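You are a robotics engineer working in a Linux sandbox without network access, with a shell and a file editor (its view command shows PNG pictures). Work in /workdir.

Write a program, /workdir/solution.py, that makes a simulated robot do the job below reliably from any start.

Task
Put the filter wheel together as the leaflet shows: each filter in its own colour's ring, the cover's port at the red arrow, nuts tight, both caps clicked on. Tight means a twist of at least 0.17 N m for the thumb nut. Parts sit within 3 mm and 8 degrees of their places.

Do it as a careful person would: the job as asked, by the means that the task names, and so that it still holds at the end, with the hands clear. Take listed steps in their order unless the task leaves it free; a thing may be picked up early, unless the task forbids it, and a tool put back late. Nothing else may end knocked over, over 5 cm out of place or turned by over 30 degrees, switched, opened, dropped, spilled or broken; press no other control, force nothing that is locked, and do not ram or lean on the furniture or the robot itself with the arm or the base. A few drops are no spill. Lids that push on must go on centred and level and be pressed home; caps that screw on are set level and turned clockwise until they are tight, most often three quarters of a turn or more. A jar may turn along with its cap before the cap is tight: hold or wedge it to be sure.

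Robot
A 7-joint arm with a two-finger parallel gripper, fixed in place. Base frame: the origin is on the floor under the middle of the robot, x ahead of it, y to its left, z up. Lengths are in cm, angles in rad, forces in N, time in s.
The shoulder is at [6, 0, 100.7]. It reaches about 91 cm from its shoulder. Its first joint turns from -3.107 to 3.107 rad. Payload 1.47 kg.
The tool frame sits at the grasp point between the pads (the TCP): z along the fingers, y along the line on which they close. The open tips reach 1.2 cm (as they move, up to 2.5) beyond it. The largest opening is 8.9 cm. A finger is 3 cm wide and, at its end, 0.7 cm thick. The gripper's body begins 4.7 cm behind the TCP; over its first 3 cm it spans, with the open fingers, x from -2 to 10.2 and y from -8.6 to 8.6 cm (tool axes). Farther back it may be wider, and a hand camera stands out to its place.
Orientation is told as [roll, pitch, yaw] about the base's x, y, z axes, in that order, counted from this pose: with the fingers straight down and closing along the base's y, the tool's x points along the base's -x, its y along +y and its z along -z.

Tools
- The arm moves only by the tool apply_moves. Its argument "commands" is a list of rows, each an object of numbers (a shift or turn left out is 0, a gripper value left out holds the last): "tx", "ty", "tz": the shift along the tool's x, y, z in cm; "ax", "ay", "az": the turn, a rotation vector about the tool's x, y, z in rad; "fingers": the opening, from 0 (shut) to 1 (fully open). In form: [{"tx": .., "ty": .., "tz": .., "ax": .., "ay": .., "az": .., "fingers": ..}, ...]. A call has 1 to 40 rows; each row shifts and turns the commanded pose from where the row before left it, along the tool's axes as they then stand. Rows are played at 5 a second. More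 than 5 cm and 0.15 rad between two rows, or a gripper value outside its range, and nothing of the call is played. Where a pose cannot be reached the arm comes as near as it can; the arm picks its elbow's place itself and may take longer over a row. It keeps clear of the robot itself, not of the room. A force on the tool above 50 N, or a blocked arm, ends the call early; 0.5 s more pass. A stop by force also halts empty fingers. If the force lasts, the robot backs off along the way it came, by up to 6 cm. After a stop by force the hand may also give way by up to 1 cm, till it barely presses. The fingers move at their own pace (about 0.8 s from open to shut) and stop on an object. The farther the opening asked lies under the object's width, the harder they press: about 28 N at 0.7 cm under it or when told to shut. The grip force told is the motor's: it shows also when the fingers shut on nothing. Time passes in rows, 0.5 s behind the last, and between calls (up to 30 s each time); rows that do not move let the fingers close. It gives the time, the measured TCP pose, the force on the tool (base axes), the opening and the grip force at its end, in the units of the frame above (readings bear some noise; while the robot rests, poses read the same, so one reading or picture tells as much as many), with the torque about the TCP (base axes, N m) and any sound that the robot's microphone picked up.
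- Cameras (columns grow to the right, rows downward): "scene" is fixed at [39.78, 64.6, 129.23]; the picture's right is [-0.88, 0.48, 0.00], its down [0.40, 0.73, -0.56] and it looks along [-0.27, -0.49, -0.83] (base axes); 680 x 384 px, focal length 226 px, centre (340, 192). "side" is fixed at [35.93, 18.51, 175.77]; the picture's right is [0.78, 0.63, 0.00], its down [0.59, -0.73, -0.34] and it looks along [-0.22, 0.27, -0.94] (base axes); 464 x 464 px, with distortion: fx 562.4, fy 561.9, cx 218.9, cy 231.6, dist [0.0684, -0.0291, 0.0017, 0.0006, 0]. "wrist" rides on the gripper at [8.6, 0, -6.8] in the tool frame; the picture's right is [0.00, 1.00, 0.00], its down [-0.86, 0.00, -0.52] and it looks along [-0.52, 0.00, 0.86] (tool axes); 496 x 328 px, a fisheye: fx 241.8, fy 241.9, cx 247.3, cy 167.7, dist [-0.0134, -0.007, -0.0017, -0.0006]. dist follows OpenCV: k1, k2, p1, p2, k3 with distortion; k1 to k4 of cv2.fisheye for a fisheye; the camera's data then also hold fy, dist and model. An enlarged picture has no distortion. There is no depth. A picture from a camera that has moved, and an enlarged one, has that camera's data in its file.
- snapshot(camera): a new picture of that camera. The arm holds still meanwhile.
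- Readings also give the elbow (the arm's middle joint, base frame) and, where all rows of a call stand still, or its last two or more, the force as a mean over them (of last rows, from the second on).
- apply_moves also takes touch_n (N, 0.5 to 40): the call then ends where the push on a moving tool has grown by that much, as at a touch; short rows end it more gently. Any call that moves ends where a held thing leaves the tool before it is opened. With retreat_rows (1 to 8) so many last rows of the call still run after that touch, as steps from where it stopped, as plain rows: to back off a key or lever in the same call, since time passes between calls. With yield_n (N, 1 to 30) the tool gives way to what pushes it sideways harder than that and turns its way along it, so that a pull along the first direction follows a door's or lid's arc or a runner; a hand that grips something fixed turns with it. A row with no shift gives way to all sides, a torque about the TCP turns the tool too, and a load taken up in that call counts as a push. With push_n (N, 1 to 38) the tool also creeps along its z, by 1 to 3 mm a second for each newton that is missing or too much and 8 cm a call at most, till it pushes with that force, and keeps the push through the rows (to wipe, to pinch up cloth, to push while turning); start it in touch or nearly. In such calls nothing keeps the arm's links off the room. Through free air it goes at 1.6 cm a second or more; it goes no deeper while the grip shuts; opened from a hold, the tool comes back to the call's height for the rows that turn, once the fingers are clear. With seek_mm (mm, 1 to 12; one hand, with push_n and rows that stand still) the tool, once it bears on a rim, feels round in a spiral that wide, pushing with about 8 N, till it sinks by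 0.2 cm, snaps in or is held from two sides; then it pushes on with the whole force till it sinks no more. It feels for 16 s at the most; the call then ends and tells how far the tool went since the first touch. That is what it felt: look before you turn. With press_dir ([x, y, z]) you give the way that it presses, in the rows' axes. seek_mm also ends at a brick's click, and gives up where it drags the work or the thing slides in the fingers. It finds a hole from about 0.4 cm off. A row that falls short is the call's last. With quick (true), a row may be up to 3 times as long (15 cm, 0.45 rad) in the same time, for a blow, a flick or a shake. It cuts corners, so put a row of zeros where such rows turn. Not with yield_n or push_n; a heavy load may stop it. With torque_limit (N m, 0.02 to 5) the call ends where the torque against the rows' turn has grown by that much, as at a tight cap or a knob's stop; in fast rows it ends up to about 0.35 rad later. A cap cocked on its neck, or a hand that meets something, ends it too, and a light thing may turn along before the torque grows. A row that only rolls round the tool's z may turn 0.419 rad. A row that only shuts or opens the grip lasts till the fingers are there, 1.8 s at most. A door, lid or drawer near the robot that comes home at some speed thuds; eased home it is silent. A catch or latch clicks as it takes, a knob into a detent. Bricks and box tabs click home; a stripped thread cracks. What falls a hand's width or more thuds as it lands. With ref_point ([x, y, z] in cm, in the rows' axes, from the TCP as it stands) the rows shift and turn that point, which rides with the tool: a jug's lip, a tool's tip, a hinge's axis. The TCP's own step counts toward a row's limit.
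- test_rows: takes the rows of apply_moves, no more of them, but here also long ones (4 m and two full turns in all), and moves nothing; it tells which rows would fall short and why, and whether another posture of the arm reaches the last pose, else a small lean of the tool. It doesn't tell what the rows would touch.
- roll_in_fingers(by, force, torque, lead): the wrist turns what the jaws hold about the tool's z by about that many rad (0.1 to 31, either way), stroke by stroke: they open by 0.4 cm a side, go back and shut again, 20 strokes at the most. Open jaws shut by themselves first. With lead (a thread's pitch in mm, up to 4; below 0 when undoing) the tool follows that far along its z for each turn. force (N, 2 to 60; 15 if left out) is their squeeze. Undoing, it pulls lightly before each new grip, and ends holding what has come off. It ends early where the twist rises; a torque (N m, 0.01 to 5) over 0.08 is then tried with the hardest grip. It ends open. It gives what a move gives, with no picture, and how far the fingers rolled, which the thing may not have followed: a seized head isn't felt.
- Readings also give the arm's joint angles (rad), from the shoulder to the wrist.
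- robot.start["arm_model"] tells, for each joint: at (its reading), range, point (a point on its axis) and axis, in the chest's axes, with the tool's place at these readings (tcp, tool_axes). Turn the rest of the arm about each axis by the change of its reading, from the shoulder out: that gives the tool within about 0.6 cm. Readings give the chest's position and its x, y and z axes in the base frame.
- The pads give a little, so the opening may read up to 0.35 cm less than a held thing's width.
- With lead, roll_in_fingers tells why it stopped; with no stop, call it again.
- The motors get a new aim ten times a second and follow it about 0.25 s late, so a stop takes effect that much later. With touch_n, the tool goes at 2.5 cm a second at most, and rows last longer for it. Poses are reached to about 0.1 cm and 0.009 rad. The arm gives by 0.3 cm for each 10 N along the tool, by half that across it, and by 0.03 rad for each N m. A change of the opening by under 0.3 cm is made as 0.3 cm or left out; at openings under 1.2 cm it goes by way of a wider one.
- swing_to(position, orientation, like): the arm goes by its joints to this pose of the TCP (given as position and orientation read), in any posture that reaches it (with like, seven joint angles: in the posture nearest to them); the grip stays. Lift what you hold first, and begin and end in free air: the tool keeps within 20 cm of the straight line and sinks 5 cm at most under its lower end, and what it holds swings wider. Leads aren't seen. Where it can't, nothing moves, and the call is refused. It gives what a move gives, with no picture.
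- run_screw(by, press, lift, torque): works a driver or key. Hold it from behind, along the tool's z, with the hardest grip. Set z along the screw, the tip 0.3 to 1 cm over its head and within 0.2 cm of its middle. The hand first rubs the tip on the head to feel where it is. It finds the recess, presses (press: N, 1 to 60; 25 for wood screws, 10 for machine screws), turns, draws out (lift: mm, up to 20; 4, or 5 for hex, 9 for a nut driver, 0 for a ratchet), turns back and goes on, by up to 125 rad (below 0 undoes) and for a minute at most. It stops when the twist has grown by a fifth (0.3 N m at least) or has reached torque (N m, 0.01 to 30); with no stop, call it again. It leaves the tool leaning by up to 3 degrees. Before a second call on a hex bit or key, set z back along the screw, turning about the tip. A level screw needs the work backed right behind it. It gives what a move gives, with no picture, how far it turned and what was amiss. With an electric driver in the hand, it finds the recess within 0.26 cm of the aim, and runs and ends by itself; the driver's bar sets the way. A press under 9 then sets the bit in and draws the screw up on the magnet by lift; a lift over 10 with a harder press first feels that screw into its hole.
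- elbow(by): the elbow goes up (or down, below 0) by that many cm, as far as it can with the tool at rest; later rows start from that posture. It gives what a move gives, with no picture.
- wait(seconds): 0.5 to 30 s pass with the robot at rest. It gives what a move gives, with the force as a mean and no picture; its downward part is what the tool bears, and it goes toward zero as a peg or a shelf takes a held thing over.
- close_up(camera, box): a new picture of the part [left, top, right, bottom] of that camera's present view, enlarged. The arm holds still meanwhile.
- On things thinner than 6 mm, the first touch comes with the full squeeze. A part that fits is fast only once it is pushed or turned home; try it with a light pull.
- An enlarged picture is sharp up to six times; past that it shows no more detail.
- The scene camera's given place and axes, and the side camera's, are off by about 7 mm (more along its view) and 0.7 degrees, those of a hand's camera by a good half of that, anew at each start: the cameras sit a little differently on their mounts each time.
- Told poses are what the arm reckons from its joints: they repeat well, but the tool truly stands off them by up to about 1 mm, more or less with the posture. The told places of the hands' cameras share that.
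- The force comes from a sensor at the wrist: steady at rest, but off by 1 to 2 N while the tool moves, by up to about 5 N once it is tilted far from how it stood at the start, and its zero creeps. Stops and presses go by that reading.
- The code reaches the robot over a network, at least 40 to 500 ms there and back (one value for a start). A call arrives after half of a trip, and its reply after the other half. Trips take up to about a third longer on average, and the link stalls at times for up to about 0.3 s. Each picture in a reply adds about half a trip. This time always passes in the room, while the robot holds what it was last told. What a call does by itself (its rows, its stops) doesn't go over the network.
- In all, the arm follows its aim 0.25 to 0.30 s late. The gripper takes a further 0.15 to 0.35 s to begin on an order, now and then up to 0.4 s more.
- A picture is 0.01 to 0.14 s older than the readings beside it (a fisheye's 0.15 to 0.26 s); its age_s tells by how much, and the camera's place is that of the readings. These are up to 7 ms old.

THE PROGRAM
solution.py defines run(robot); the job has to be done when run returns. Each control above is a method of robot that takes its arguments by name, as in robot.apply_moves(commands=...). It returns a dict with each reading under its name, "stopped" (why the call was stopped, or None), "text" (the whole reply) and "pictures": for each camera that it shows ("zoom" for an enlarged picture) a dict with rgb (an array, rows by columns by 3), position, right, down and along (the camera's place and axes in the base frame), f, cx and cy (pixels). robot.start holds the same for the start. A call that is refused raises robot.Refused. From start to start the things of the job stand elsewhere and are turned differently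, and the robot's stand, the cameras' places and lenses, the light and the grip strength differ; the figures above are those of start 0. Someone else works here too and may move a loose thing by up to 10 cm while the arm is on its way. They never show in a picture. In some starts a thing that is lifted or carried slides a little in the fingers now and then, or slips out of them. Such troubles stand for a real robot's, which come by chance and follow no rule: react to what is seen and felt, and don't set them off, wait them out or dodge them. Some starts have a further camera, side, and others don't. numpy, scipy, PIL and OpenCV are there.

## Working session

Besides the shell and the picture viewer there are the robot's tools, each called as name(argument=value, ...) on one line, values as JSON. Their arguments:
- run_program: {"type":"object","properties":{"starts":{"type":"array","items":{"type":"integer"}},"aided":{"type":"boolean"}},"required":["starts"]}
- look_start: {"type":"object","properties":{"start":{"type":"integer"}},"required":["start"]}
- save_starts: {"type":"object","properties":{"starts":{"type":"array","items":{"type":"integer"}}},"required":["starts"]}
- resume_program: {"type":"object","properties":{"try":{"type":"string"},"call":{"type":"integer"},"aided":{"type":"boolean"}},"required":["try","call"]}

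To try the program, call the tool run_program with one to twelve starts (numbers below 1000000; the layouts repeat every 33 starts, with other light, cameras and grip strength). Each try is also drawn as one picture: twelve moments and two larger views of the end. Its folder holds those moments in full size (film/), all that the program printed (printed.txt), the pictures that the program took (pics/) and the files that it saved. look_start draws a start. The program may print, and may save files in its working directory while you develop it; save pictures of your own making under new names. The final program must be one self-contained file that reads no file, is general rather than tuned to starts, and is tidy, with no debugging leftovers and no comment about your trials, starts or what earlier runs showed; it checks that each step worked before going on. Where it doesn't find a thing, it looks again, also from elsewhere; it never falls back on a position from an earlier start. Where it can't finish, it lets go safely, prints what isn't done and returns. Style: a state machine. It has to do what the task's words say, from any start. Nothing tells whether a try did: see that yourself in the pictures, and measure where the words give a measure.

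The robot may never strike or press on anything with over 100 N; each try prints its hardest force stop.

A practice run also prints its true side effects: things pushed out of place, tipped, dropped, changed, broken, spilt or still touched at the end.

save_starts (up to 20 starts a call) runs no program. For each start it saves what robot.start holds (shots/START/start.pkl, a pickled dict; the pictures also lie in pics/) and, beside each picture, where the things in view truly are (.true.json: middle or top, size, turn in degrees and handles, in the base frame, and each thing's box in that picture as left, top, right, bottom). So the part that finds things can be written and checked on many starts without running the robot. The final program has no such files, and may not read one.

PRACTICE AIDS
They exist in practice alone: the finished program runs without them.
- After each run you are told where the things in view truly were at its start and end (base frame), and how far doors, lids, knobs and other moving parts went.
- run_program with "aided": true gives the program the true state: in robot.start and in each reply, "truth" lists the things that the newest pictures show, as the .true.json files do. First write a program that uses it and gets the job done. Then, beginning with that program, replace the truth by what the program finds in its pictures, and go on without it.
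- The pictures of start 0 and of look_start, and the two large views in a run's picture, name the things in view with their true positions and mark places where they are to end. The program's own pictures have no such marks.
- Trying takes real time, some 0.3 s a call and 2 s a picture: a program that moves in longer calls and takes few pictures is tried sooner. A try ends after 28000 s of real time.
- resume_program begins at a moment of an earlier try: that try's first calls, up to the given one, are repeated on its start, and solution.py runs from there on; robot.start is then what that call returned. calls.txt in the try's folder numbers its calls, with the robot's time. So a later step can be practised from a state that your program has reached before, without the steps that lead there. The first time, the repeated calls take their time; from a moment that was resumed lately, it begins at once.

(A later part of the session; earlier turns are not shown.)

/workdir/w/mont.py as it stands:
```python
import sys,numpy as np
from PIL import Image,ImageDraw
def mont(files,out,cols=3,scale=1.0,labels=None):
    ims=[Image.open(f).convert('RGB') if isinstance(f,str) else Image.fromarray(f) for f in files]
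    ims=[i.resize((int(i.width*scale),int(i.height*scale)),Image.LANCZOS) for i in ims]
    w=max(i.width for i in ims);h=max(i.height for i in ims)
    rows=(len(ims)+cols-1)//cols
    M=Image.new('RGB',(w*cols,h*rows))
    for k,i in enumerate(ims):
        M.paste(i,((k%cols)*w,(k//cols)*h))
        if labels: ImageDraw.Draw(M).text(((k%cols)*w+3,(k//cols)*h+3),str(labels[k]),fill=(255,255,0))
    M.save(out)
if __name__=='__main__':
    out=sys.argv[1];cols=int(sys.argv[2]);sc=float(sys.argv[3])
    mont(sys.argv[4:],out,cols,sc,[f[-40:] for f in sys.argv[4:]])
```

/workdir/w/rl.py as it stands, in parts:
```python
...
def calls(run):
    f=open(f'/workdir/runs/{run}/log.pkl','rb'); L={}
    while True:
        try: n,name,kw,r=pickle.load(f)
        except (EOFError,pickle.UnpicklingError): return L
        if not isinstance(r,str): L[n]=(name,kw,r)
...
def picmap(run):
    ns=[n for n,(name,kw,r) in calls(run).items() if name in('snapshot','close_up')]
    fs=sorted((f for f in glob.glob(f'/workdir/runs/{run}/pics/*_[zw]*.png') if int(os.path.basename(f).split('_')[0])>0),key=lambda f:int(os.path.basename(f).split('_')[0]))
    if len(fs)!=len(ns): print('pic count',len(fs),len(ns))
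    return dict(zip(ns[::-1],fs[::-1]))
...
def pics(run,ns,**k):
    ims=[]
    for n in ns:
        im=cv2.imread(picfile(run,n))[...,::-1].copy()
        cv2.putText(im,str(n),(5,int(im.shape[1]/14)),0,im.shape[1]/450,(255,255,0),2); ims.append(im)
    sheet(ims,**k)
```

```bash
cd /workdir && cat src/40_arm.py; cat w/rl.py; cat w/tr.py; cat w/plan030.py
```

```text
# ----------------------------------------------------------------------- arm

class Trouble(Exception):
    """A step did not work out."""


class Arm:
    """Moves the tool between poses in the base frame, and keeps the arm's last reading."""

    FULL_OPENING = 8.9
    SWIVEL = 0.5  # keeps the elbow away from the robot's mast
    SCATTER = 0.12  # cm; a miss this small is mostly chance, so only a third of it is made good

    def __init__(self, robot):
        self.robot, self.reading, self.model = robot, robot.start, robot.start["arm_model"]
        self.chest = Pose(robot.start["chest position"], np.array(robot.start["chest axes"]).T)
        self.shoulder = self.chest(self.model["point"][1])
        self.aim = self.tool

    @property
    def tool(self):
        return Pose(self.reading["position"],
                    Rotation.from_euler("xyz", self.reading["orientation"]).as_matrix() @ FINGERS_DOWN)

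    @property
    def opening(self):
        return self.reading["grip_width"]

    @property
    def force(self):
        return np.array(self.reading.get("mean force", self.reading["wrist_force"]))

    @property
    def joints(self):
        return np.array(self.reading["joint angles"])

    @property
    def drawn_in(self):
        """The present aim, brought near enough for the arm to rise from there."""
        return Pose(self.within(self.aim.p, 60.0), self.aim.R)

    def bearing(self, point):
        return np.arctan2(point[1] - self.shoulder[1], point[0] - self.shoulder[0])

    def reach(self, point):
        return np.linalg.norm((point - self.shoulder)[:2])

    def point(self, reach, bearing, z):
        return np.r_[self.shoulder[:2], z] + reach * heading(bearing)

    def within(self, point, reach):
        return self.point(min(self.reach(point), reach), self.bearing(point), point[2])

    def forward(self, joints):
        """The tool's pose, and the elbow's swivel: how far it hangs to the right of the line to the wrist."""
        link, points = self.chest, []
        for point, axis, angle in zip(self.model["point"], self.model["axis"], joints - self.model["at"]):
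            points.append(link(point))
            spin = turn(angle * unit(np.array(axis)))
            link = link @ Pose(point - spin @ point, spin)
        right = unit(np.cross(points[5] - points[1], UP))
        above = np.cross(right, unit(points[5] - points[1]))
        elbow = points[3] - points[1]
        tool = link @ Pose(self.model["tcp"], np.array(self.model["tool_axes"]).T)
        return tool, np.arctan2(elbow @ right, elbow @ above)

    def posture(self, pose, swivel):
        """Joint angles for a pose with the elbow at that swivel; the last one may lie beyond its range."""
        def error(joints):
            tool, now = self.forward(joints)
            return np.r_[(pose.p - tool.p) / 30, turn_of(pose.R @ tool.R.T), swivel - now]

        bearing = self.bearing(pose.p)
        joints = np.array([bearing - 0.5, 0.3, 0.6, 2.0, -0.2, 1.1, wrap(bearing - hand_yaw(pose) - np.pi)])
        for _ in range(25):
            miss = error(joints)
            if np.abs(miss).max() < 2e-3:
                break
            slopes = np.array([(miss - error(joints + 1e-4 * axis)) / 1e-4 for axis in np.eye(7)]).T
            joints = joints + np.clip(np.linalg.solve(slopes.T @ slopes + 1e-3 * np.eye(7), slopes.T @ miss), -0.3, 0.3)
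        return joints

    def roll_free_yaw(self, point):
        """The hand's yaw at which the last joint stands in the middle of its range, with the tool at `point`."""
        yaw = self.bearing(point) - np.pi
        return yaw + self.posture(hand_down(self.within(point, 65.0), yaw), self.SWIVEL / 2)[6]

    def between(self, start, end, twist, step, spin):
        """Poses from start to end on an arc round the shoulder, with the hand turning by `twist` about the vertical."""
        lean = turn_of(turn(-twist * UP) @ end.R @ start.R.T)
        first, last = (np.array([self.reach(pose.p), self.bearing(pose.p), pose.p[2]]) for pose in (start, end))
        length = np.linalg.norm((last - first) * [1, max(first[0], last[0]), 1])
        count = int(max(1, np.ceil(length / step), np.ceil((abs(twist) + np.linalg.norm(lean)) / spin)))
        return [Pose(self.point(*first + t * (last - first)), turn(t * twist * UP) @ turn(t * lean) @ start.R)
                for t in np.arange(1, count + 1) / count]

    def path(self, targets, step=4.0, spin=0.14, start=None):
        """Poses through the targets; the hand turns the way round that its last joint allows."""
        poses, last, roll = [], self.tool, self.joints[6]
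        for target in [start or self.aim, *targets]:
            twist = wrap(hand_yaw(target) - hand_yaw(last))
            roll += self.bearing(target.p) - self.bearing(last.p) - twist
            if abs(twist) > 0.3:
                twist, roll = twist + roll - wrap(roll), wrap(roll)
            poses += self.between(last, target, twist, step, spin) if poses else [target]
            last = target
        return poses

    @staticmethod
    def rows(poses):
        steps = [a.inv @ b for a, b in zip(poses, poses[1:])]
        return [dict(zip(("tx", "ty", "tz", "ax", "ay", "az"), map(float, [*s.p, *turn_of(s.R)]))) for s in steps]

    def can_reach(self, *targets):
        poses = self.path(targets, step=15.0, spin=0.8)
        return "would fall short" not in self.robot.test_rows(commands=self.rows(poses[:41]))

    def note(self, reading, poses=()):
        """Keeps a reading, and the pose that the arm is now told to hold; True if it went through all the poses."""
        self.reading = reading
        complete = bool(poses) and not reading["stopped"] and "out of reach" not in reading["text"]
        self.aim = poses[-1] if complete else self.tool
        if poses and "on the row's line" in reading["text"]:
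            self.aim.R = min(poses, key=lambda pose: np.linalg.norm(pose.p - self.aim.p)).R
        return complete

    def move(self, *targets, opening=None, step=4.0, still=0, **options):
        """Goes through the targets; False if a touch, a force or the arm's reach ended that early."""
        poses = self.path(targets, step)
        poses += [poses[-1]] * still
        for first in range(0, len(poses) - 1, 40):
            rows = self.rows(poses[first:first + 41])
            if opening is not None:
                rows[0]["fingers"] = float(opening / self.FULL_OPENING)
            if not self.note(self.robot.apply_moves(commands=rows, **options), poses[first:first + 41]):
                return False
        return True

    def go(self, *targets, within=0.16, **options):
        """A move through free air that ends at rest, `within` cm of the last target by the arm's own reading."""
        for _ in range(4):
            if not self.move(*targets, still=3, **options):
                raise Trouble("the arm did not get there: " + str(self.reading["stopped"] or "out of reach"))
            off = self.tool.p - self.aim.p
            askew = np.linalg.norm(turn_of(self.aim.R.T @ self.tool.R)) > 0.012
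            chance = unit(off) * min(np.linalg.norm(off), self.SCATTER) * 2 / 3
            self.aim, targets = Pose(self.tool.p - chance, self.tool.R if askew else self.aim.R), targets[-1:]
            if np.linalg.norm(off[:2]) < within and abs(off[2]) < 0.16 and not askew:
                break

    def set_fingers(self, opening):
        rows = [{"fingers": float(opening / self.FULL_OPENING)}, {"tz": 0.0}]
        self.note(self.robot.apply_moves(commands=rows), [self.aim])

    def mind_elbow(self):
        """Raises an elbow that has sunk towards the robot's mast."""
        if self.forward(self.joints)[1] < -0.2:
            self.note(self.robot.elbow(by=15.0), [self.aim])

    def swing(self, pose):
        """Goes by the joints into the working posture; False if there is no way."""
        orientation = Rotation.from_matrix(pose.R @ FINGERS_DOWN).as_euler("xyz").tolist()
        like = np.clip(self.posture(pose, self.SWIVEL), *np.array(self.model["range"]).T).tolist()
        try:
            reading = self.robot.swing_to(position=pose.p.tolist(), orientation=orientation, like=like)
        except self.robot.Refused:
            return False
        return self.note(reading, [pose])


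class Camera:
    """Takes views with the hand's camera."""

    def __init__(self, arm):
        self.arm, self.lens = arm, arm.robot.start["pictures"]["wrist"]
        self.told = arm.tool.inv @ camera_pose(self.lens)
        self.mount = Pose(self.told.p, self.told.R)

    def _view(self, picture):
        tool = Pose(self.arm.tool.p, camera_pose(picture).R @ self.told.R.T)
        return View(picture, tool, self.mount, [(hand_shape(self.arm.opening), tool)])

    def wide(self):
        return self._view(self.arm.robot.snapshot(camera="wrist")["pictures"]["wrist"])

    def close(self, points):
        """An enlarged view that holds those points, as far as they lie in the camera's sight."""
        size = np.array(self.lens["rgb"].shape[1::-1])
        rays = (self.arm.tool @ self.mount).inv(points)
        pixels = np.clip(to_pixels(self.lens, rays), size / 2 - [190, size[1] / 2], size / 2 + [190, size[1] / 2])
        middle, half = (pixels.max(0) + pixels.min(0)) / 2, np.maximum(np.ptp(pixels, axis=0) / 2 + 4, 35)
        box = np.r_[np.maximum(middle - half, 0), np.minimum(middle + half, size)]
        return self._view(self.arm.robot.close_up(camera="wrist", box=[int(v) for v in box])["pictures"]["zoom"])

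    def looking_down(self, eye, yaw):
        """The tool's pose at which the camera looks straight down from `eye`."""
        axes = turn(yaw * UP) @ np.array([[0.0, 1, 0], [1, 0, 0], [0, 0, -1]])
        return Pose(eye, axes) @ self.mount.inv


"""load a dev run: calls, views, states"""
import sys,pickle,glob,os,json; sys.path[:0]=['/workdir','/workdir/w']
import numpy as np, cv2
exec(open('/workdir/main.py').read()); exec(open('/workdir/w/tail.py').read()); RESUME=None
from mont import mont
def calls(run):
    f=open(f'/workdir/runs/{run}/log.pkl','rb'); L={}
    while True:
        try: n,name,kw,r=pickle.load(f)
        except (EOFError,pickle.UnpicklingError): return L
        if not isinstance(r,str): L[n]=(name,kw,r)
import functools
@functools.lru_cache(None)
def picmap(run):
    ns=[n for n,(name,kw,r) in calls(run).items() if name in('snapshot','close_up')]
    fs=sorted((f for f in glob.glob(f'/workdir/runs/{run}/pics/*_[zw]*.png') if int(os.path.basename(f).split('_')[0])>0),key=lambda f:int(os.path.basename(f).split('_')[0]))
    if len(fs)!=len(ns): print('pic count',len(fs),len(ns))
    return dict(zip(ns[::-1],fs[::-1]))
def picfile(run,n): return picmap(run)[n]
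def with_rgb(run,n,r):
    if r.get('pictures'):
        r=dict(r); r['pictures']={k:dict(p) for k,p in r['pictures'].items()}
        for k,p in r['pictures'].items():
            fs=[picfile(run,n)] if n in picmap(run) else glob.glob(f'/workdir/runs/{run}/pics/000_{k}.png')
            p['rgb']=cv2.imread(fs[0])[...,::-1].copy() if fs else np.zeros(p['shape'],np.uint8)
    return r
class Replay:
    class Refused(Exception): pass
    def __init__(s,run,n):
        s.run,s.L,s.n=run,calls(run),n; s.start=with_rgb(run,0,s.L[min(s.L)][2])
    def __getattr__(s,name):
        def call(**kw):
            s.n+=1; was,_,r=s.L[s.n]
            assert was==name,(s.n,was,name)
            return with_rgb(s.run,s.n,r)
        return call
def job_at(run,n,name=''):
    """the job as it was at the last state that began at or before call n"""
    fs=[f for f in glob.glob(f'/workdir/runs/{run}/states/*_{name}*.pkl') if int(os.path.basename(f)[:4])<=n]
    f=max(fs,key=lambda f:(int(os.path.basename(f)[:4]),os.path.getmtime(f)))
    R=Replay(run,int(os.path.basename(f)[:4])); nm,d=_load(f,R)
    job=Job.__new__(Job); job.failed_grips=[]; job.__dict__.update(d); job.began=nm; return job
def view_at(job,n):
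    R=job.robot; name,kw,r=R.L[n]; r=with_rgb(R.run,n,r)
    job.arm.reading=next(R.L[k][2] for k in range(n-1,-1,-1) if k in R.L and 'position' in R.L[k][2] and R.L[k][0] not in('snapshot','close_up','test_rows'))
    v=job.camera._view(r['pictures']['wrist' if name=='snapshot' else 'zoom']); v.truth=r.get('truth'); return v
def sheet(ims,cols=3,w=420,out='/workdir/w/a.png'):
    ims=[cv2.resize(i,(w,int(w*i.shape[0]/i.shape[1])),interpolation=cv2.INTER_AREA) for i in ims]
    rows=[]
    for k in range(0,len(ims),cols):
        r=ims[k:k+cols]; h=max(i.shape[0] for i in r)
        rows.append(np.hstack([np.pad(i,((0,h-i.shape[0]),(0,0),(0,0))) for i in r]+[np.zeros((h,w,3),np.uint8)]*(cols-len(r))))
    cv2.imwrite(out,np.vstack(rows)[...,::-1])
def pics(run,ns,**k):
    ims=[]
    for n in ns:
        im=cv2.imread(picfile(run,n))[...,::-1].copy()
        cv2.putText(im,str(n),(5,int(im.shape[1]/14)),0,im.shape[1]/450,(255,255,0),2); ims.append(im)
    sheet(ims,**k)
import sys,re
# usage: tr.py run from to [maxlen] [-j]
run,a,b=sys.argv[1],int(sys.argv[2]),int(sys.argv[3]); n=0
for l in open(f'/workdir/runs/{run}/trace.txt'):
    m=re.match(r'  #(\d+)',l)
    if m: n=int(m.group(1))
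    if a<=n<=b:
        l=l.rstrip()
        if '-j' not in sys.argv: l=re.sub(r' j=\[[^\]]*\]','',l)
        if 'genexpr' in l or '  fit_any_way_up' in l or 'test_rows {}  (' in l or ('close_up' in l and '-p' not in sys.argv) or 'calibrate_on_part' in l or ('identify' in l and float(re.search(r's=([\d.]+)',l).group(1))<0.68): continue
        l=re.sub(r'stopped in row (\d+): the force on the tool changed.*',r'TOUCH@\1',l); l=re.sub(r' real .*?\)','',l)
        l=re.sub(r' \(\d+s\)$','',l).replace('apply_moves','mv').replace("'",'').replace(', ',',').replace('  ',' ')
        l=re.sub(r'o=\[-?0.00?\d?,-?0.00?\d?,','o=[',l); l=re.sub(r'\{box:.*?\}','',l)
        print(l[:230])
CAP=3000
PLAN={}
PLAN[0]=dict(steps=['dust'],gym=1)
PLAN[2]=dict(steps=['dust'],gym=1)
F=lambda *n:[f'filter {k}' for k in n]
PLAN[9]=dict(steps=['disc']+F(1,2,3),drops={'filter 1':(.85,),'filter 2':(1,),'filter 3':(.92,)})
PLAN[11]=dict(steps=['disc','shaft']+F(1,2,3,4),drops={'filter 2':(.8,),'filter 3':(.95,),'filter 4':(.88,)})
PLAN[12]=dict(steps=['disc']+F(1,2,3,4),drops={'filter 1':(1,),'filter 3':(.75,),'filter 4':(.9,)})
PLAN[13]=dict(steps=['disc','shaft']+F(4,5,6),drops={'filter 4':(.7,),'filter 5':(.85,),'filter 6':(.97,)})
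PLAN[10]=dict(steps=['disc','cover','thumb nut 1','dust'],drops={'thumb nut 1':(.9,),'dust cap':(.85,)})
PLAN[14]=dict(steps=['disc','cover','thumb nut'],drops={'thumb nut 1':(.8,),'thumb nut 2':(1,)})
PLAN[15]=dict(steps=['disc','cover','thumb nut 2','dust'],drops={'thumb nut 2':(.7,),'dust cap':(1,)})
PLAN[16]=dict(steps=['disc','cover','dust'],drops={'dust cap':(.7,.8,.92)})
PLAN[17]=dict(steps=['disc','shaft'],drops={'shaft cap':(.7,1.0)})
PLAN[18]=dict(steps=['disc','cover','thumb nut 1'],drops={'thumb nut 1':(.85,.95,.75)})
```

```bash
cd /workdir && python3 w/tr.py 030_start13 150 420 | cut -c1-200 | head -150
```

```text
 #150 mv[4] t=368.7 p=[39.42,47.9,88.34] o=[0.007,0.583,2.017] F=[0.62,0.36,0.2] w=3.95/0.1 
== APPROACH @150 [filter 4]
 #152 mv[34] t=376.4 p=[39.55,47.92,88.32] o=[0.002,-0.398,-1.138] F=[0.35,-0.04,0.37] w=3.95/0.0 
   confirm FILTER s=0.52 n=126 p=[39.42 47.94 79.96] yaw=1.7 tilt=0.553
   confirm FILTER s=0.91 n=119 p=[40.04 46.65 78.73] yaw=1.7 tilt=0.552
== GRASP @153 [filter 4]
 #154 mv[22] {touch_n: 5.0} t=381.7 p=[39.36,48.07,81.82] o=[-0.009,-0.378,-1.126] F=[-0.76,-0.8,5.03] w=3.95/0.1 [TOUCH@21
!! TROUBLE the arm did not get there: TOUCH@21
== RECOVER @154 [filter 4]
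 #155 mv[7] t=383.8 p=[39.37,48.07,88.33] o=[-0.009,-0.38,-1.126] F=[0.34,0.11,0.13] w=3.95/0.0 
== APPROACH @155 [filter 4]
 #157 mv[30] t=390.6 p=[40.24,46.29,88.3] o=[2.017] F=[0.61,0.07,0.2] w=3.95/0.0 
   confirm FILTER s=0.69 n=88 p=[40.14 46.49 79.1 ] yaw=2.3 tilt=0.550
   confirm FILTER s=0.86 n=88 p=[40.05 46.64 78.83] yaw=1.8 tilt=0.555
== GRASP @158 [filter 4]
 #159 mv[17] {touch_n: 5.0} t=393.7 p=[40.2,46.35,84.87] o=[2.017] F=[-0.1,-0.6,1.8] w=3.95/0.0 [TOUCH@10
!! TROUBLE the arm did not get there: TOUCH@10
== RECOVER @159 [filter 4]
 #160 mv[5] t=395.3 p=[40.26,46.28,88.33] o=[2.017] F=[0.6,0.0,0.32] w=3.95/0.1 
== APPROACH @160 [filter 4]
 #162 mv[31] t=402.4 p=[40.28,46.1,88.32] o=[0.0,0.602,-1.124] F=[0.21,-0.26,0.42] w=3.95/0.1 
   confirm FILTER s=0.98 n=121 p=[40.07 46.53 78.72] yaw=1.7 tilt=0.545
== GRASP @163 [filter 4]
 #164 mv[22] {touch_n: 5.0} t=406.4 p=[41.12,44.53,83.77] o=[-0.004,0.595,-1.128] F=[0.3,-0.7,0.5] w=3.95/0.1 [TOUCH@17
!! TROUBLE the arm did not get there: TOUCH@17
== RECOVER @164 [filter 4]
 #165 mv[6] t=408.3 p=[41.07,44.58,88.4] o=[-0.006,0.595,-1.128] F=[0.39,-0.17,0.58] w=3.95/0.2 
== APPROACH @165 [filter 4]
 #167 mv[27] t=414.6 p=[39.99,46.44,88.39] o=[0.007,0.598,2.019] F=[0.42,-0.03,0.6] w=3.95/0.0 
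   confirm FILTER s=0.97 n=116 p=[40.  46.7 78.79] yaw=1.5 tilt=0.538
== GRASP @168 [filter 4]
 #169 mv[22] {touch_n: 5.0} t=419.2 p=[39.54,47.61,82.97] o=[-0.009,0.602,2.014] F=[-0.3,0.3,0.7] w=3.95/0.0 [TOUCH@19
!! TROUBLE the arm did not get there: TOUCH@19
== RECOVER @169 [filter 4]
 #170 mv[6] t=421.0 p=[39.54,47.57,88.4] o=[-0.002,0.609,2.019] F=[0.54,0.18,0.3] w=3.95/0.0 
== APPROACH @170 [filter 4]
 #172 mv[34] t=428.7 p=[39.47,47.87,88.35] o=[-0.002,-0.396,-1.129] F=[0.48,0.14,0.3] w=3.95/0.0 
   confirm FILTER s=0.62 n=126 p=[39.59 47.58 79.68] yaw=1.2 tilt=0.558
   confirm FILTER s=0.91 n=120 p=[40.07 46.61 78.74] yaw=1.7 tilt=0.544
== GRASP @173 [filter 4]
 #174 mv[22] {touch_n: 5.0} t=434.0 p=[39.32,48.17,81.85] o=[-0.007,-0.393,-1.121] F=[-0.79,-0.25,4.65] w=3.95/0.1 [TOUCH@21
!! TROUBLE the arm did not get there: TOUCH@21
== RECOVER @174 [filter 4]
 #175 mv[7] t=436.0 p=[39.33,48.19,88.27] o=[-0.009,-0.393,-1.121] F=[0.08,0.16,0.26] w=3.95/0.0 
== APPROACH @175 [filter 4]
 #177 mv[30] t=442.9 p=[40.29,46.25,88.36] o=[2.023] F=[0.5,0.12,0.45] w=3.95/0.1 
   confirm FILTER s=0.77 n=88 p=[40.09 46.63 78.83] yaw=1.8 tilt=0.547
   confirm FILTER s=0.82 n=88 p=[40.12 46.51 79. ] yaw=2.1 tilt=0.548
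== GRASP @178 [filter 4]
 #179 mv[17] {touch_n: 5.0} t=446.2 p=[40.35,46.3,84.93] o=[2.023] F=[0.1,0.2,1.3] w=3.95/0.1 [TOUCH@10
!! TROUBLE the arm did not get there: TOUCH@10
== RETIRE @179 [filter 4]
 #180 mv[5] t=447.8 p=[40.32,46.21,88.38] o=[2.023] F=[0.35,-0.02,0.44] w=3.95/0.1 
 #181 mv[5] t=449.4 p=[40.36,46.25,94.36] o=[2.023] F=[0.26,-0.08,0.7] w=3.95/0.0 
END real 1049s calls 181
```

```bash
cd /workdir && cat w/tail.py; cat w/prov.py; cat w/ed.py
```

```text
# ======================= DEV HARNESS (not part of the final program) =======================
import pickle, time, os, sys, traceback
np.set_printoptions(precision=2, suppress=True, linewidth=200)
_STD=('time_s','position','orientation','wrist_force','torque','grip_width','grasp_force','joint angles','elbow','chest position','chest axes','mean force','stops so far')
_CONST={n:globals()[n] for n in ('BASE','DISC','COVER','FILTER','SHAFT_CAP','NUT','DUST_CAP','LEAFLET')}
_TR=[None]
def say(*a):
    if _TR[0]: print(*a,file=_TR[0],flush=True)
def _strip(r):
    if isinstance(r,dict) and r.get('pictures'):
        r=dict(r); r['pictures']={k:{**{a:b for a,b in p.items() if a!='rgb'},'shape':p['rgb'].shape} for k,p in r['pictures'].items()}
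    return r
class Logged:
    def __init__(s,robot,n=0):
        s._r=robot; s.start=robot.start; s.Refused=robot.Refused; s.n=n; s.f=open('log.pkl','wb'); s.truth=None
        pickle.dump((n,'start',{},_strip(robot.start)),s.f); s.real=0
    def __getattr__(s,name):
        def call(**kw):
            t=time.time()
            if t-_T0>globals().get('CAP',1e9): raise RuntimeError('dev cap')
            try: r=getattr(s._r,name)(**kw)
            except s.Refused as e:
                say(f'  #{s.n} {name} REFUSED {e}'); pickle.dump((s.n,name,kw,str(e)),s.f); raise
            s.n+=1; pickle.dump((s.n,name,kw,_strip(r)),s.f); s.f.flush(); s.real+=time.time()-t
            if r.get('truth'): s.truth=r['truth']
            o={k:v for k,v in kw.items() if k not in('commands','like','camera')}
            if 'position' in r and name not in('snapshot','close_up'):
                ex=[l[:110] for l in r['text'].split('\n') if l.split(':')[0] not in _STD and not l.startswith('joints allow')]
                say(f"  #{s.n} {name}[{len(kw.get('commands',[]))}] {o if name!='swing_to' and o else ''} t={r['time_s']} p={r['position']} o={r['orientation']} F={r.get('mean force',r['wrist_force'])} w={r['grip_width']}/{r['grasp_force']} j={np.array(r['joint angles'])} {ex or ''} ({time.time()-t:.0f}s)")
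            else: say(f"  #{s.n} {name} {o} {r['text'][:160] if name=='test_rows' and 'would fall short' in r else ''} ({time.time()-t:.0f}s)")
            return r
        return call
class _P(pickle.Pickler):
    def persistent_id(s,o):
        if isinstance(o,Logged): return 'robot'
        if isinstance(o,np.ndarray) and o.dtype==np.uint8 and o.ndim==3: return ('img',o.shape)
        for n,c in _CONST.items():
            if o is c: return n
    def reducer_override(s,o):
        if isinstance(o,type) and globals().get(o.__name__) is o: return (eval,(f"__import__('builtins')._DEV['{o.__name__}']",))
        return NotImplemented
def _load(path,robot):
    import builtins; builtins._DEV=globals()
    class U(pickle.Unpickler):
        def persistent_load(s,n): return robot if n=='robot' else np.zeros(n[1],np.uint8) if isinstance(n,tuple) else _CONST[n]
    return U(open(path,'rb')).load()
def _name(shape):
    return next((n for n,c in _CONST.items() if getattr(c,'shape',c) is shape),'shape')
_depth=[0]; _R=[None]
def draw(v,items,im=None):
    im=v.lens['rgb'].copy() if im is None else im
    for shape,pose in items:
        P=pose(shape.edges(pose.inv(v.camera.p))[:,0])
        if len(P):
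            P=P[v.sees(P)]
            for u in v.pixels(P): cv2.circle(im,(int(u[0]*16),int(u[1]*16)),16,(255,0,255),-1,cv2.LINE_AA,4)
    return im
def _traced(f):
    def g(views,shape,*a,**k):
        _depth[0]+=1
        try: r=f(views,shape,*a,**k)
        finally: _depth[0]-=1
        if not _depth[0] and _R[0] is not None:
            who=sys._getframe(1).f_code.co_name
            if who=='fit_part': who=sys._getframe(2).f_code.co_name
            if who=='<dictcomp>': who='identify'
            if who not in('<listcomp>','<genexpr>','refined','calibrate_on_part','fit_any_way_up') and not(who=='identify' and r.support<.62): say(f"      {who} {_name(shape)} s={r.support:.2f} n={r.count} p={r.pose.p} yaw={np.degrees(r.pose.yaw):.1f} tilt={r.pose.tilt:.3f}")
        return r
    return g
fit=_traced(fit); best_fit=_traced(best_fit)
_faw=fit_any_way_up
def fit_any_way_up(views,kind,middle,floor):
    r=_faw(views,kind,middle,floor); say(f'      any_way[{len(views)}] {kind.name} from {middle} s={r.support:.2f} n={r.count} mid={r.pose(kind.middle)} tilt={r.pose.tilt:.2f}'); return r
def _hook(cls,name):
    f=getattr(cls,name)
    def g(job,*a,**k):
        if sys._getframe(1).f_code.co_name=='run':
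            R=job.robot; os.makedirs('states',exist_ok=True)
            with open(f'states/{R.n:04d}_{name}.pkl','wb') as o: _P(o).dump((name,job.__dict__))
            say(f"== {name.upper()} @{R.n} [{job.steps[0].name if job.steps else ''}] real {time.time()-_T0:.0f}s (calls {R.real:.0f}s)"+(f" hold={job.hold.p} {turn_of(job.hold.R@FINGERS_DOWN)}" if getattr(job,'hold',None) is not None else ''))
            try: return f(job,*a,**k)
            except Trouble as e: say('!! TROUBLE',e); raise
        return f(job,*a,**k)
    setattr(cls,name,g)
for _s in State:
    if hasattr(Job,_s.name.lower()): _hook(Job,_s.name.lower())
_T0=time.time()
def run(robot):
    import glob
    global RESUME
    if isinstance(RESUME,list):
        def gap(c):
            f=open(f'/workdir/runs/{c[0]}/log.pkl','rb')
            while True:
                n,_,_,r=pickle.load(f)
                if n==c[1] and isinstance(r,dict): return np.linalg.norm(np.array(r['position'])-robot.start['position'])+abs(r['time_s']-robot.start['time_s'])/100
        RESUME=min(RESUME,key=gap) if robot.start['time_s']>0 else None
    _TR[0]=open('trace.txt','w'); R=_R[0]=Logged(robot,RESUME[1] if RESUME else 0)
    try:
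        if RESUME:
            name,d=_load(sorted(glob.glob(f'/workdir/runs/{RESUME[0]}/states/{RESUME[1]:04d}_{RESUME[2] if len(RESUME)>2 else ""}*'))[0],R)
            job=Job.__new__(Job); job.assembly_in_doubt=False; job.failed_grips=[]; job.__dict__.update(d); job.all_steps=getattr(job,'all_steps',job.steps); job.state=State[name.upper()]
        else: job=Job(R)
        job.run()
    except Exception: say(traceback.format_exc()); raise
    finally: say(f'END real {time.time()-_T0:.0f}s calls {R.n}')

# ---- provoked drops (dev only)
import json, glob
def layout_of(robot):
    T=robot.start.get('truth') or []
    for n in range(33):
        ts=[t for f in glob.glob(f'/workdir/shots/{n}/pics/*.true.json') for t in json.load(open(f))['things']]
        if T and all(any(t['name']==u['name'] and np.allclose(t['centre'],u['centre'],atol=.35) for u in ts) for t in T[:4]): return n
def drop(job,frac):
    arm=job.arm
    route=job.scout.low_route(job.seating(job.step.mouth+2.5),job.hold(job.kind.outline))
    poses=arm.path(route,2.1); poses+=[poses[-1]]*3
    d=np.array([np.linalg.norm((p.p-poses[0].p)[:2]) for p in poses]); k=int(np.argmax(d>=frac*d.max()-1e-6))
    poses=poses[:k+3]
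    while len(poses)>40:
        arm.note(job.robot.apply_moves(commands=arm.rows(poses[:21])),poses[:21]); poses=poses[20:]; k-=20
    rows=arm.rows(poses); rows[max(k-2,0)]['fingers']=float((job.kind.width+.6)/8.9)
    say(f'** DROP {job.step.name} frac {frac:.2f} row {k}/{len(rows)}')
    arm.note(job.robot.apply_moves(commands=rows),poses); arm.set_fingers(0.0)
    job.check_hold()
_carry=Job.carry; _finish=Job.finish_step; _lay=Job.lay_down_steps
def _plan(job):
    if not hasattr(job,'dev'):
        job.dev=dict(PLAN.get(layout_of(job.robot),PLAN.get('all',{}))); job.dev['drops']={k:list(v) for k,v in job.dev.get('drops',{}).items()}; say('** PLAN',layout_of(job.robot),job.dev)
    return job.dev
def lay_down_steps(job,pin):
    keep=_plan(job).get('steps'); steps=_lay(job,pin)
    return [s for s in steps if keep is None or any(s.name.startswith(k) for k in keep)]
def carry(job):
    P=_plan(job); left=P['drops'].get(job.step.name)
    if not left: return Job._carry0(job)
    try: drop(job,left.pop(0))
    except Trouble:
        job.setbacks=0
        if P.get('shoot'):
            job.clear_hand(); place=job.part.pose.p
            for yaw in (0,1.6,-1.6):
                job.scout.hover(np.r_[place[:2],job.bench.height],26.0,(yaw,0.0)); job.camera.wide(); job.camera.close(place+Box((-11,-11,0),(11,11,5)).outline())
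            t=[t for t in job.robot.truth if job.kind.name in t['name']]; say('** LANDED',t)
            if not t or t[0]['tilt']>2 or t[0]['foot_top_z'][0]>74.3 or not left: return State.DONE
        raise
    return Job._carry0(job)
Job._carry0=next(c.cell_contents for c in _carry.__closure__ if callable(c.cell_contents))
Job.carry=carry; _hook(Job,'carry'); Job.lay_down_steps=lay_down_steps

# ---- gym: turn small parts upside down, then let the program right them
def _truth(job,tag):
    job.robot.snapshot(camera='wrist'); p=job.arm.tool.p
    key={'thumb nut':'nut','shaft cap':'cap','dust cap':'cap','filter disc':'disc'}.get(job.kind.name,job.kind.name)
    t=[t for t in job.robot.truth or [] if key in t['name']]
    if t:
        t=min(t,key=lambda t:np.linalg.norm((np.array(t['centre'])-p)[:2])); say('** TRUE',tag,t['name'],t['centre'],'tilt',t['tilt'],t['foot_top_z'])
_askew=Bench.askew; _righting=Job.righting; _let_go=Job.let_go
Bench.askew=lambda bench,part: getattr(part,'invert',0)>0 or _askew(bench,part)
def righting(job,hold):
    if getattr(job.part,'invert',0)<=0: return _righting(job,hold)
    hold=hold@job.kind.end_for_end; level=np.arctan2(hold.R[0,2],-hold.R[2,2])
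    leans=np.clip([level-np.pi,level,level+np.pi],job.LEAST_LEAN,job.MOST_LEAN); tilts=np.abs(wrap(leans-level))
    return leans[tilts.argmin()],tilts.min()
def let_go(job,pose,gap=0.7):
    if gap>1: _truth(job,'held')
    _let_go(job,pose,gap)
    if gap>1: _truth(job,'free')
def _unhook(f): return next(c.cell_contents for c in f.__closure__ if callable(c.cell_contents))
Job._turn0=_unhook(Job.turn_over); Job._approach0=_unhook(Job.approach)
def turn_over(job):
    nxt=job._turn0(); _TURNED[0]=True
    if getattr(job.part,'invert',0)>0: job.part.there=False; job.part.invert-=1
    return nxt
_TURNED=[False]
def approach(job):
    part=job.part
    if _plan(job).get('gym') and part.kind.is_round:
        if not hasattr(part,'invert'): part.invert=4
        if part.there:
            say('** GYM',job.step.name,'tilt',round(part.pose.tilt,2),'invert',part.invert)
            if part.invert>0 and part.pose.tilt>(1 if part.kind is FILTER else 2.8): part.invert=0; job.setbacks=0
            elif part.invert<=0 and not part.tipped:
                say('** GYM DONE',job.step.name); job.steps.pop(0); job.setbacks=0
                return State.APPROACH if job.steps else State.RETIRE
    return job._approach0()
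Job.righting=righting; Job.let_go=let_go; Job.turn_over=turn_over; Job.approach=approach; _hook(Job,'turn_over'); _hook(Job,'approach')
def sub(f,a,b,n=1):
    f=[x for x in __import__('glob').glob(f'/workdir/src/{f}*')][0]
    s=open(f).read(); assert s.count(a)==n,(f,a,s.count(a)); open(f,'w').write(s.replace(a,b))
def method(f,name,new):
    """replace a def (method or function) up to the next def/comment/class at the same or lower indent"""
    import re
    f=[x for x in __import__('glob').glob(f'/workdir/src/{f}*')][0]
    L=open(f).read().split('\n'); idx=[i for i,l in enumerate(L) if re.match(rf'\s*def {name}\(',l)]; assert len(idx)==1,(name,idx)
    i=idx[0]; ind=len(L[i])-len(L[i].lstrip()); j=i+1
    while j<len(L) and (not L[j].strip() or len(L[j])-len(L[j].lstrip())>ind): j+=1
    while not L[j-1].strip(): j-=1
    L[i:j]=new.strip('\n').split('\n') if new.strip() else []
    if not new.strip(): del L[i]
    open(f,'w').write('\n'.join(L))
```

```bash
cd /workdir && python3 w/tr.py 030_start13 95 150 -p | cut -c1-200 | head -120; python3 - <<'E'
exec(open('/workdir/w/rl.py').read())
run='030_start13'
L=calls(run)
ns=[n for n in picmap(run) if n>115]
print(sorted(ns))
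for n in sorted(ns)[-3:]:
    print(n,[ (t['name'],t['centre'],t['tilt'],t['foot_top_z']) for t in L[n][2]['truth'] if 'filter' in t['name'] or 'base' in t['name']])
pics(run,sorted(ns)[-12:],cols=4,w=330)
E
```

```text
 #95 close_up  
   confirm BASE s=0.89 n=247 p=[37.15 53.17 74.05] yaw=-42.8 tilt=0.000
== APPROACH @95 [filter 4]
== SEARCH @95 [filter 4]
 #97 mv[7] t=185.2 p=[37.51,47.96,100.03] o=[-2.004] F=[0.05,-0.34,0.62] w=3.8/0.0 
 #98 snapshot {} 
 #99 close_up  
   any_way[1] filter from [38.49 46.48 78.71] s=0.47 n=75 mid=[38.35 47.11 79.21] tilt=1.58
 #100 close_up  
   any_way[1] filter from [39.92 48.24 80.03] s=0.53 n=104 mid=[39.91 47.34 79.81] tilt=0.05
 #102 mv[19] t=213.4 p=[39.91,47.34,88.39] o=[0.014] F=[0.31,-0.04,0.23] w=3.8/0.0 
 #103 close_up  
 #105 mv[19] t=218.0 p=[39.89,47.32,88.37] o=[-1.979] F=[0.19,-0.14,0.35] w=3.8/0.0 
 #106 close_up  
 #108 mv[19] t=222.8 p=[39.92,47.29,88.36] o=[2.304] F=[0.29,-0.01,0.53] w=3.8/0.0 
 #109 close_up  
   any_way[3] filter from [39.91 47.34 79.81] s=0.44 n=340 mid=[39.97 46.5 79.23] tilt=0.04
 #110 close_up  
   any_way[1] filter from [40.04 46.31 78.71] s=0.89 n=111 mid=[40.18 46.44 79.56] tilt=2.49
 #112 mv[33] t=271.2 p=[40.14,46.44,88.38] o=[0.016] F=[0.35,0.05,0.25] w=3.8/0.1 
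 #113 close_up  
 #115 mv[19] t=275.8 p=[40.18,46.48,88.37] o=[-1.986] F=[0.28,-0.13,0.2] w=3.8/0.0 
 #116 close_up  
 #118 mv[19] t=280.4 p=[40.19,46.46,88.42] o=[2.299] F=[0.24,0.12,0.5] w=3.8/0.1 
 #119 close_up  
   any_way[3] filter from [40.18 46.44 79.56] s=0.94 n=369 mid=[40.15 46.47 79.47] tilt=2.48
== APPROACH @119 [filter 4]
 #121 mv[11] t=306.5 p=[39.96,46.68,88.39] o=[-0.002,0.6,2.051] F=[0.6,0.02,0.5] w=4.08/0.1 
 #122 close_up  
   confirm FILTER s=0.98 n=120 p=[39.92 46.9 78.87] yaw=3.1 tilt=0.606
== GRASP @122 [filter 4]
 #123 mv[22] {touch_n: 5.0} t=311.0 p=[39.44,48.01,83.28] o=[-0.002,0.646,2.042] F=[-0.2,0.2,1.0] w=4.08/0.1 [TOUCH@19
!! TROUBLE the arm did not get there: TOUCH@19
== RECOVER @123 [filter 4]
 #124 mv[6] t=312.9 p=[39.4,47.97,88.28] o=[-0.002,0.647,2.044] F=[0.23,0.09,0.37] w=4.08/0.1 
== APPROACH @124 [filter 4]
 #126 mv[34] t=320.6 p=[39.41,47.96,88.36] o=[0.0,-0.402,-1.101] F=[0.28,0.12,0.25] w=4.08/0.0 
 #127 close_up  
   confirm FILTER s=0.89 n=120 p=[39.97 46.8 78.81] yaw=3.2 tilt=0.605
== GRASP @127 [filter 4]
 #128 mv[22] {touch_n: 5.0} t=325.9 p=[39.21,48.31,81.85] o=[0.002,-0.398,-1.096] F=[0.07,0.32,4.06] w=3.95/0.2 [TOUCH@22
!! TROUBLE the arm did not get there: TOUCH@22
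== RECOVER @128 [filter 4]
 #129 mv[7] t=327.9 p=[39.18,48.31,88.32] o=[0.003,-0.398,-1.096] F=[0.39,0.01,0.38] w=3.95/0.1 
== APPROACH @129 [filter 4]
 #131 mv[10] t=330.8 p=[40.31,46.13,88.34] o=[-0.002,0.3,-1.094] F=[0.14,0.04,0.4] w=3.95/0.0 
 #132 close_up  
   confirm FILTER s=0.76 n=125 p=[39.99 46.74 78.96] yaw=1.2 tilt=0.579
   confirm FILTER s=0.98 n=123 p=[40.02 46.68 78.81] yaw=2.7 tilt=0.591
== GRASP @132 [filter 4]
 #133 mv[21] {touch_n: 5.0} t=335.0 p=[40.9,45.05,84.65] o=[0.002,0.288,-1.103] F=[0.3,-0.4,1.1] w=3.95/0.1 [TOUCH@14
!! TROUBLE the arm did not get there: TOUCH@14
== RECOVER @133 [filter 4]
 #134 mv[5] t=336.6 p=[40.82,45.05,88.34] o=[0.002,0.288,-1.103] F=[-0.02,-0.03,0.37] w=3.95/0.0 
== APPROACH @134 [filter 4]
 #136 mv[32] t=344.0 p=[40.86,44.97,88.39] o=[-0.003,-0.403,2.04] F=[0.32,0.11,0.43] w=3.95/0.1 
 #137 close_up  
   confirm FILTER s=0.98 n=101 p=[40.07 46.6 78.95] yaw=1.4 tilt=0.560
== GRASP @137 [filter 4]
 #138 mv[22] {touch_n: 5.0} t=348.4 p=[41.14,44.29,82.78] o=[-0.013,-0.367,2.027] F=[0.1,-2.4,0.7] w=3.95/0.1 [TOUCH@18
!! TROUBLE the arm did not get there: TOUCH@18
== RECOVER @138 [filter 4]
 #139 mv[6] t=350.2 p=[41.12,44.38,88.42] o=[-0.013,-0.367,2.027] F=[-0.03,-0.3,0.37] w=3.95/0.0 
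== APPROACH @139 [filter 4]
 #141 mv[12] t=353.6 p=[39.82,47.21,88.41] o=[0.0,0.593,2.011] F=[0.55,-0.2,0.44] w=3.95/0.1 
 #142 close_up  
   confirm FILTER s=0.98 n=121 p=[39.96 46.82 78.86] yaw=2.2 tilt=0.574
== GRASP @142 [filter 4]
 #143 mv[23] {touch_n: 5.0} t=359.0 p=[39.51,47.79,81.85] o=[0.002,0.581,2.021] F=[-1.21,1.43,2.42] w=3.95/0.1 
 #144 mv[4] {touch_n: 5.0} t=360.4 p=[39.51,47.79,81.85] o=[0.002,0.581,2.021] F=[-1.89,1.86,4.45] w=3.95/0.0 
 #145 mv[4] {touch_n: 5.0} t=361.8 p=[39.51,47.8,81.85] o=[0.002,0.581,2.021] F=[-2.38,1.11,6.2] w=3.95/0.1 
 #146 mv[4] {touch_n: 5.0} t=363.2 p=[39.52,47.79,81.85] o=[0.0,0.579,2.021] F=[-1.73,2.84,7.03] w=3.95/0.2 
 #147 close_up  
   confirm FILTER s=0.96 n=115 p=[39.97 46.79 78.74] yaw=1.2 tilt=0.537
 #148 mv[9] {touch_n: 5.0} t=365.2 p=[39.53,47.86,81.81] o=[-0.002,0.616,2.013] F=[-0.2,0.1,3.8] w=3.95/0.0 [TOUCH@3
!! TROUBLE the fingers met something on the way down
== RECOVER @148 [filter 4]
 #149 mv[7] t=367.3 p=[39.29,48.2,88.28] o=[-0.003,0.625,2.01] F=[0.56,-0.06,0.26] w=3.95/0.0 
 #150 mv[4] t=368.7 p=[39.42,47.9,88.34] o=[0.007,0.583,2.017] F=[0.62,0.36,0.2] w=3.95/0.1 
== APPROACH @150 [filter 4]
[116, 119, 122, 127, 132, 137, 142, 147, 153, 158, 163, 168, 173, 178]
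168 [('filter wheel base', [37.1, 53.2, 78.6], 0, [74.0, 83.3]), ('filter disc', [37.1, 53.3, 79.4], 0, [78.4, 80.4]), ('camera filter', [40.2, 46.3, 79.3], 31, [77.9, 80.7]), ('camera filter', [29.1, 32.1, 74.7], 0, [74.0, 75.4]), ('camera filter', [46.3, 18.2, 74.7], 0, [74.0, 75.4]), ('camera filter', [56.6, 26.5, 74.7], 0, [74.0, 75.4]), ('camera filter', [39.1, 22.6, 74.7], 0, [74.0, 75.4]), ('camera filter', [31.2, 40.6, 74.7], 0, [74.0, 75.4])]
173 [('filter wheel base', [37.1, 53.2, 78.6], 0, [74.0, 83.3]), ('filter disc', [37.1, 53.3, 79.4], 0, [78.4, 80.4]), ('camera filter', [40.2, 46.3, 79.3], 31, [77.9, 80.7]), ('camera filter', [29.1, 32.1, 74.7], 0, [74.0, 75.4]), ('camera filter', [46.3, 18.2, 74.7], 0, [74.0, 75.4]), ('camera filter', [56.6, 26.5, 74.7], 0, [74.0, 75.4]), ('camera filter', [39.1, 22.6, 74.7], 0, [74.0, 75.4]), ('camera filter', [31.2, 40.6, 74.7], 0, [74.0, 75.4])]
178 [('filter wheel base', [37.1, 53.2, 78.6], 0, [74.0, 83.3]), ('filter disc', [37.1, 53.2, 79.4], 0, [78.4, 80.4]), ('camera filter', [40.2, 46.3, 79.3], 30, [77.9, 80.6]), ('camera filter', [29.1, 32.1, 74.7], 0, [74.0, 75.4]), ('camera filter', [46.3, 18.2, 74.7], 0, [74.0, 75.4]), ('camera filter', [56.6, 26.5, 74.7], 0, [74.0, 75.4]), ('camera filter', [39.1, 22.6, 74.7], 0, [74.0, 75.4]), ('camera filter', [31.2, 40.6, 74.7], 0, [74.0, 75.4])]
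```

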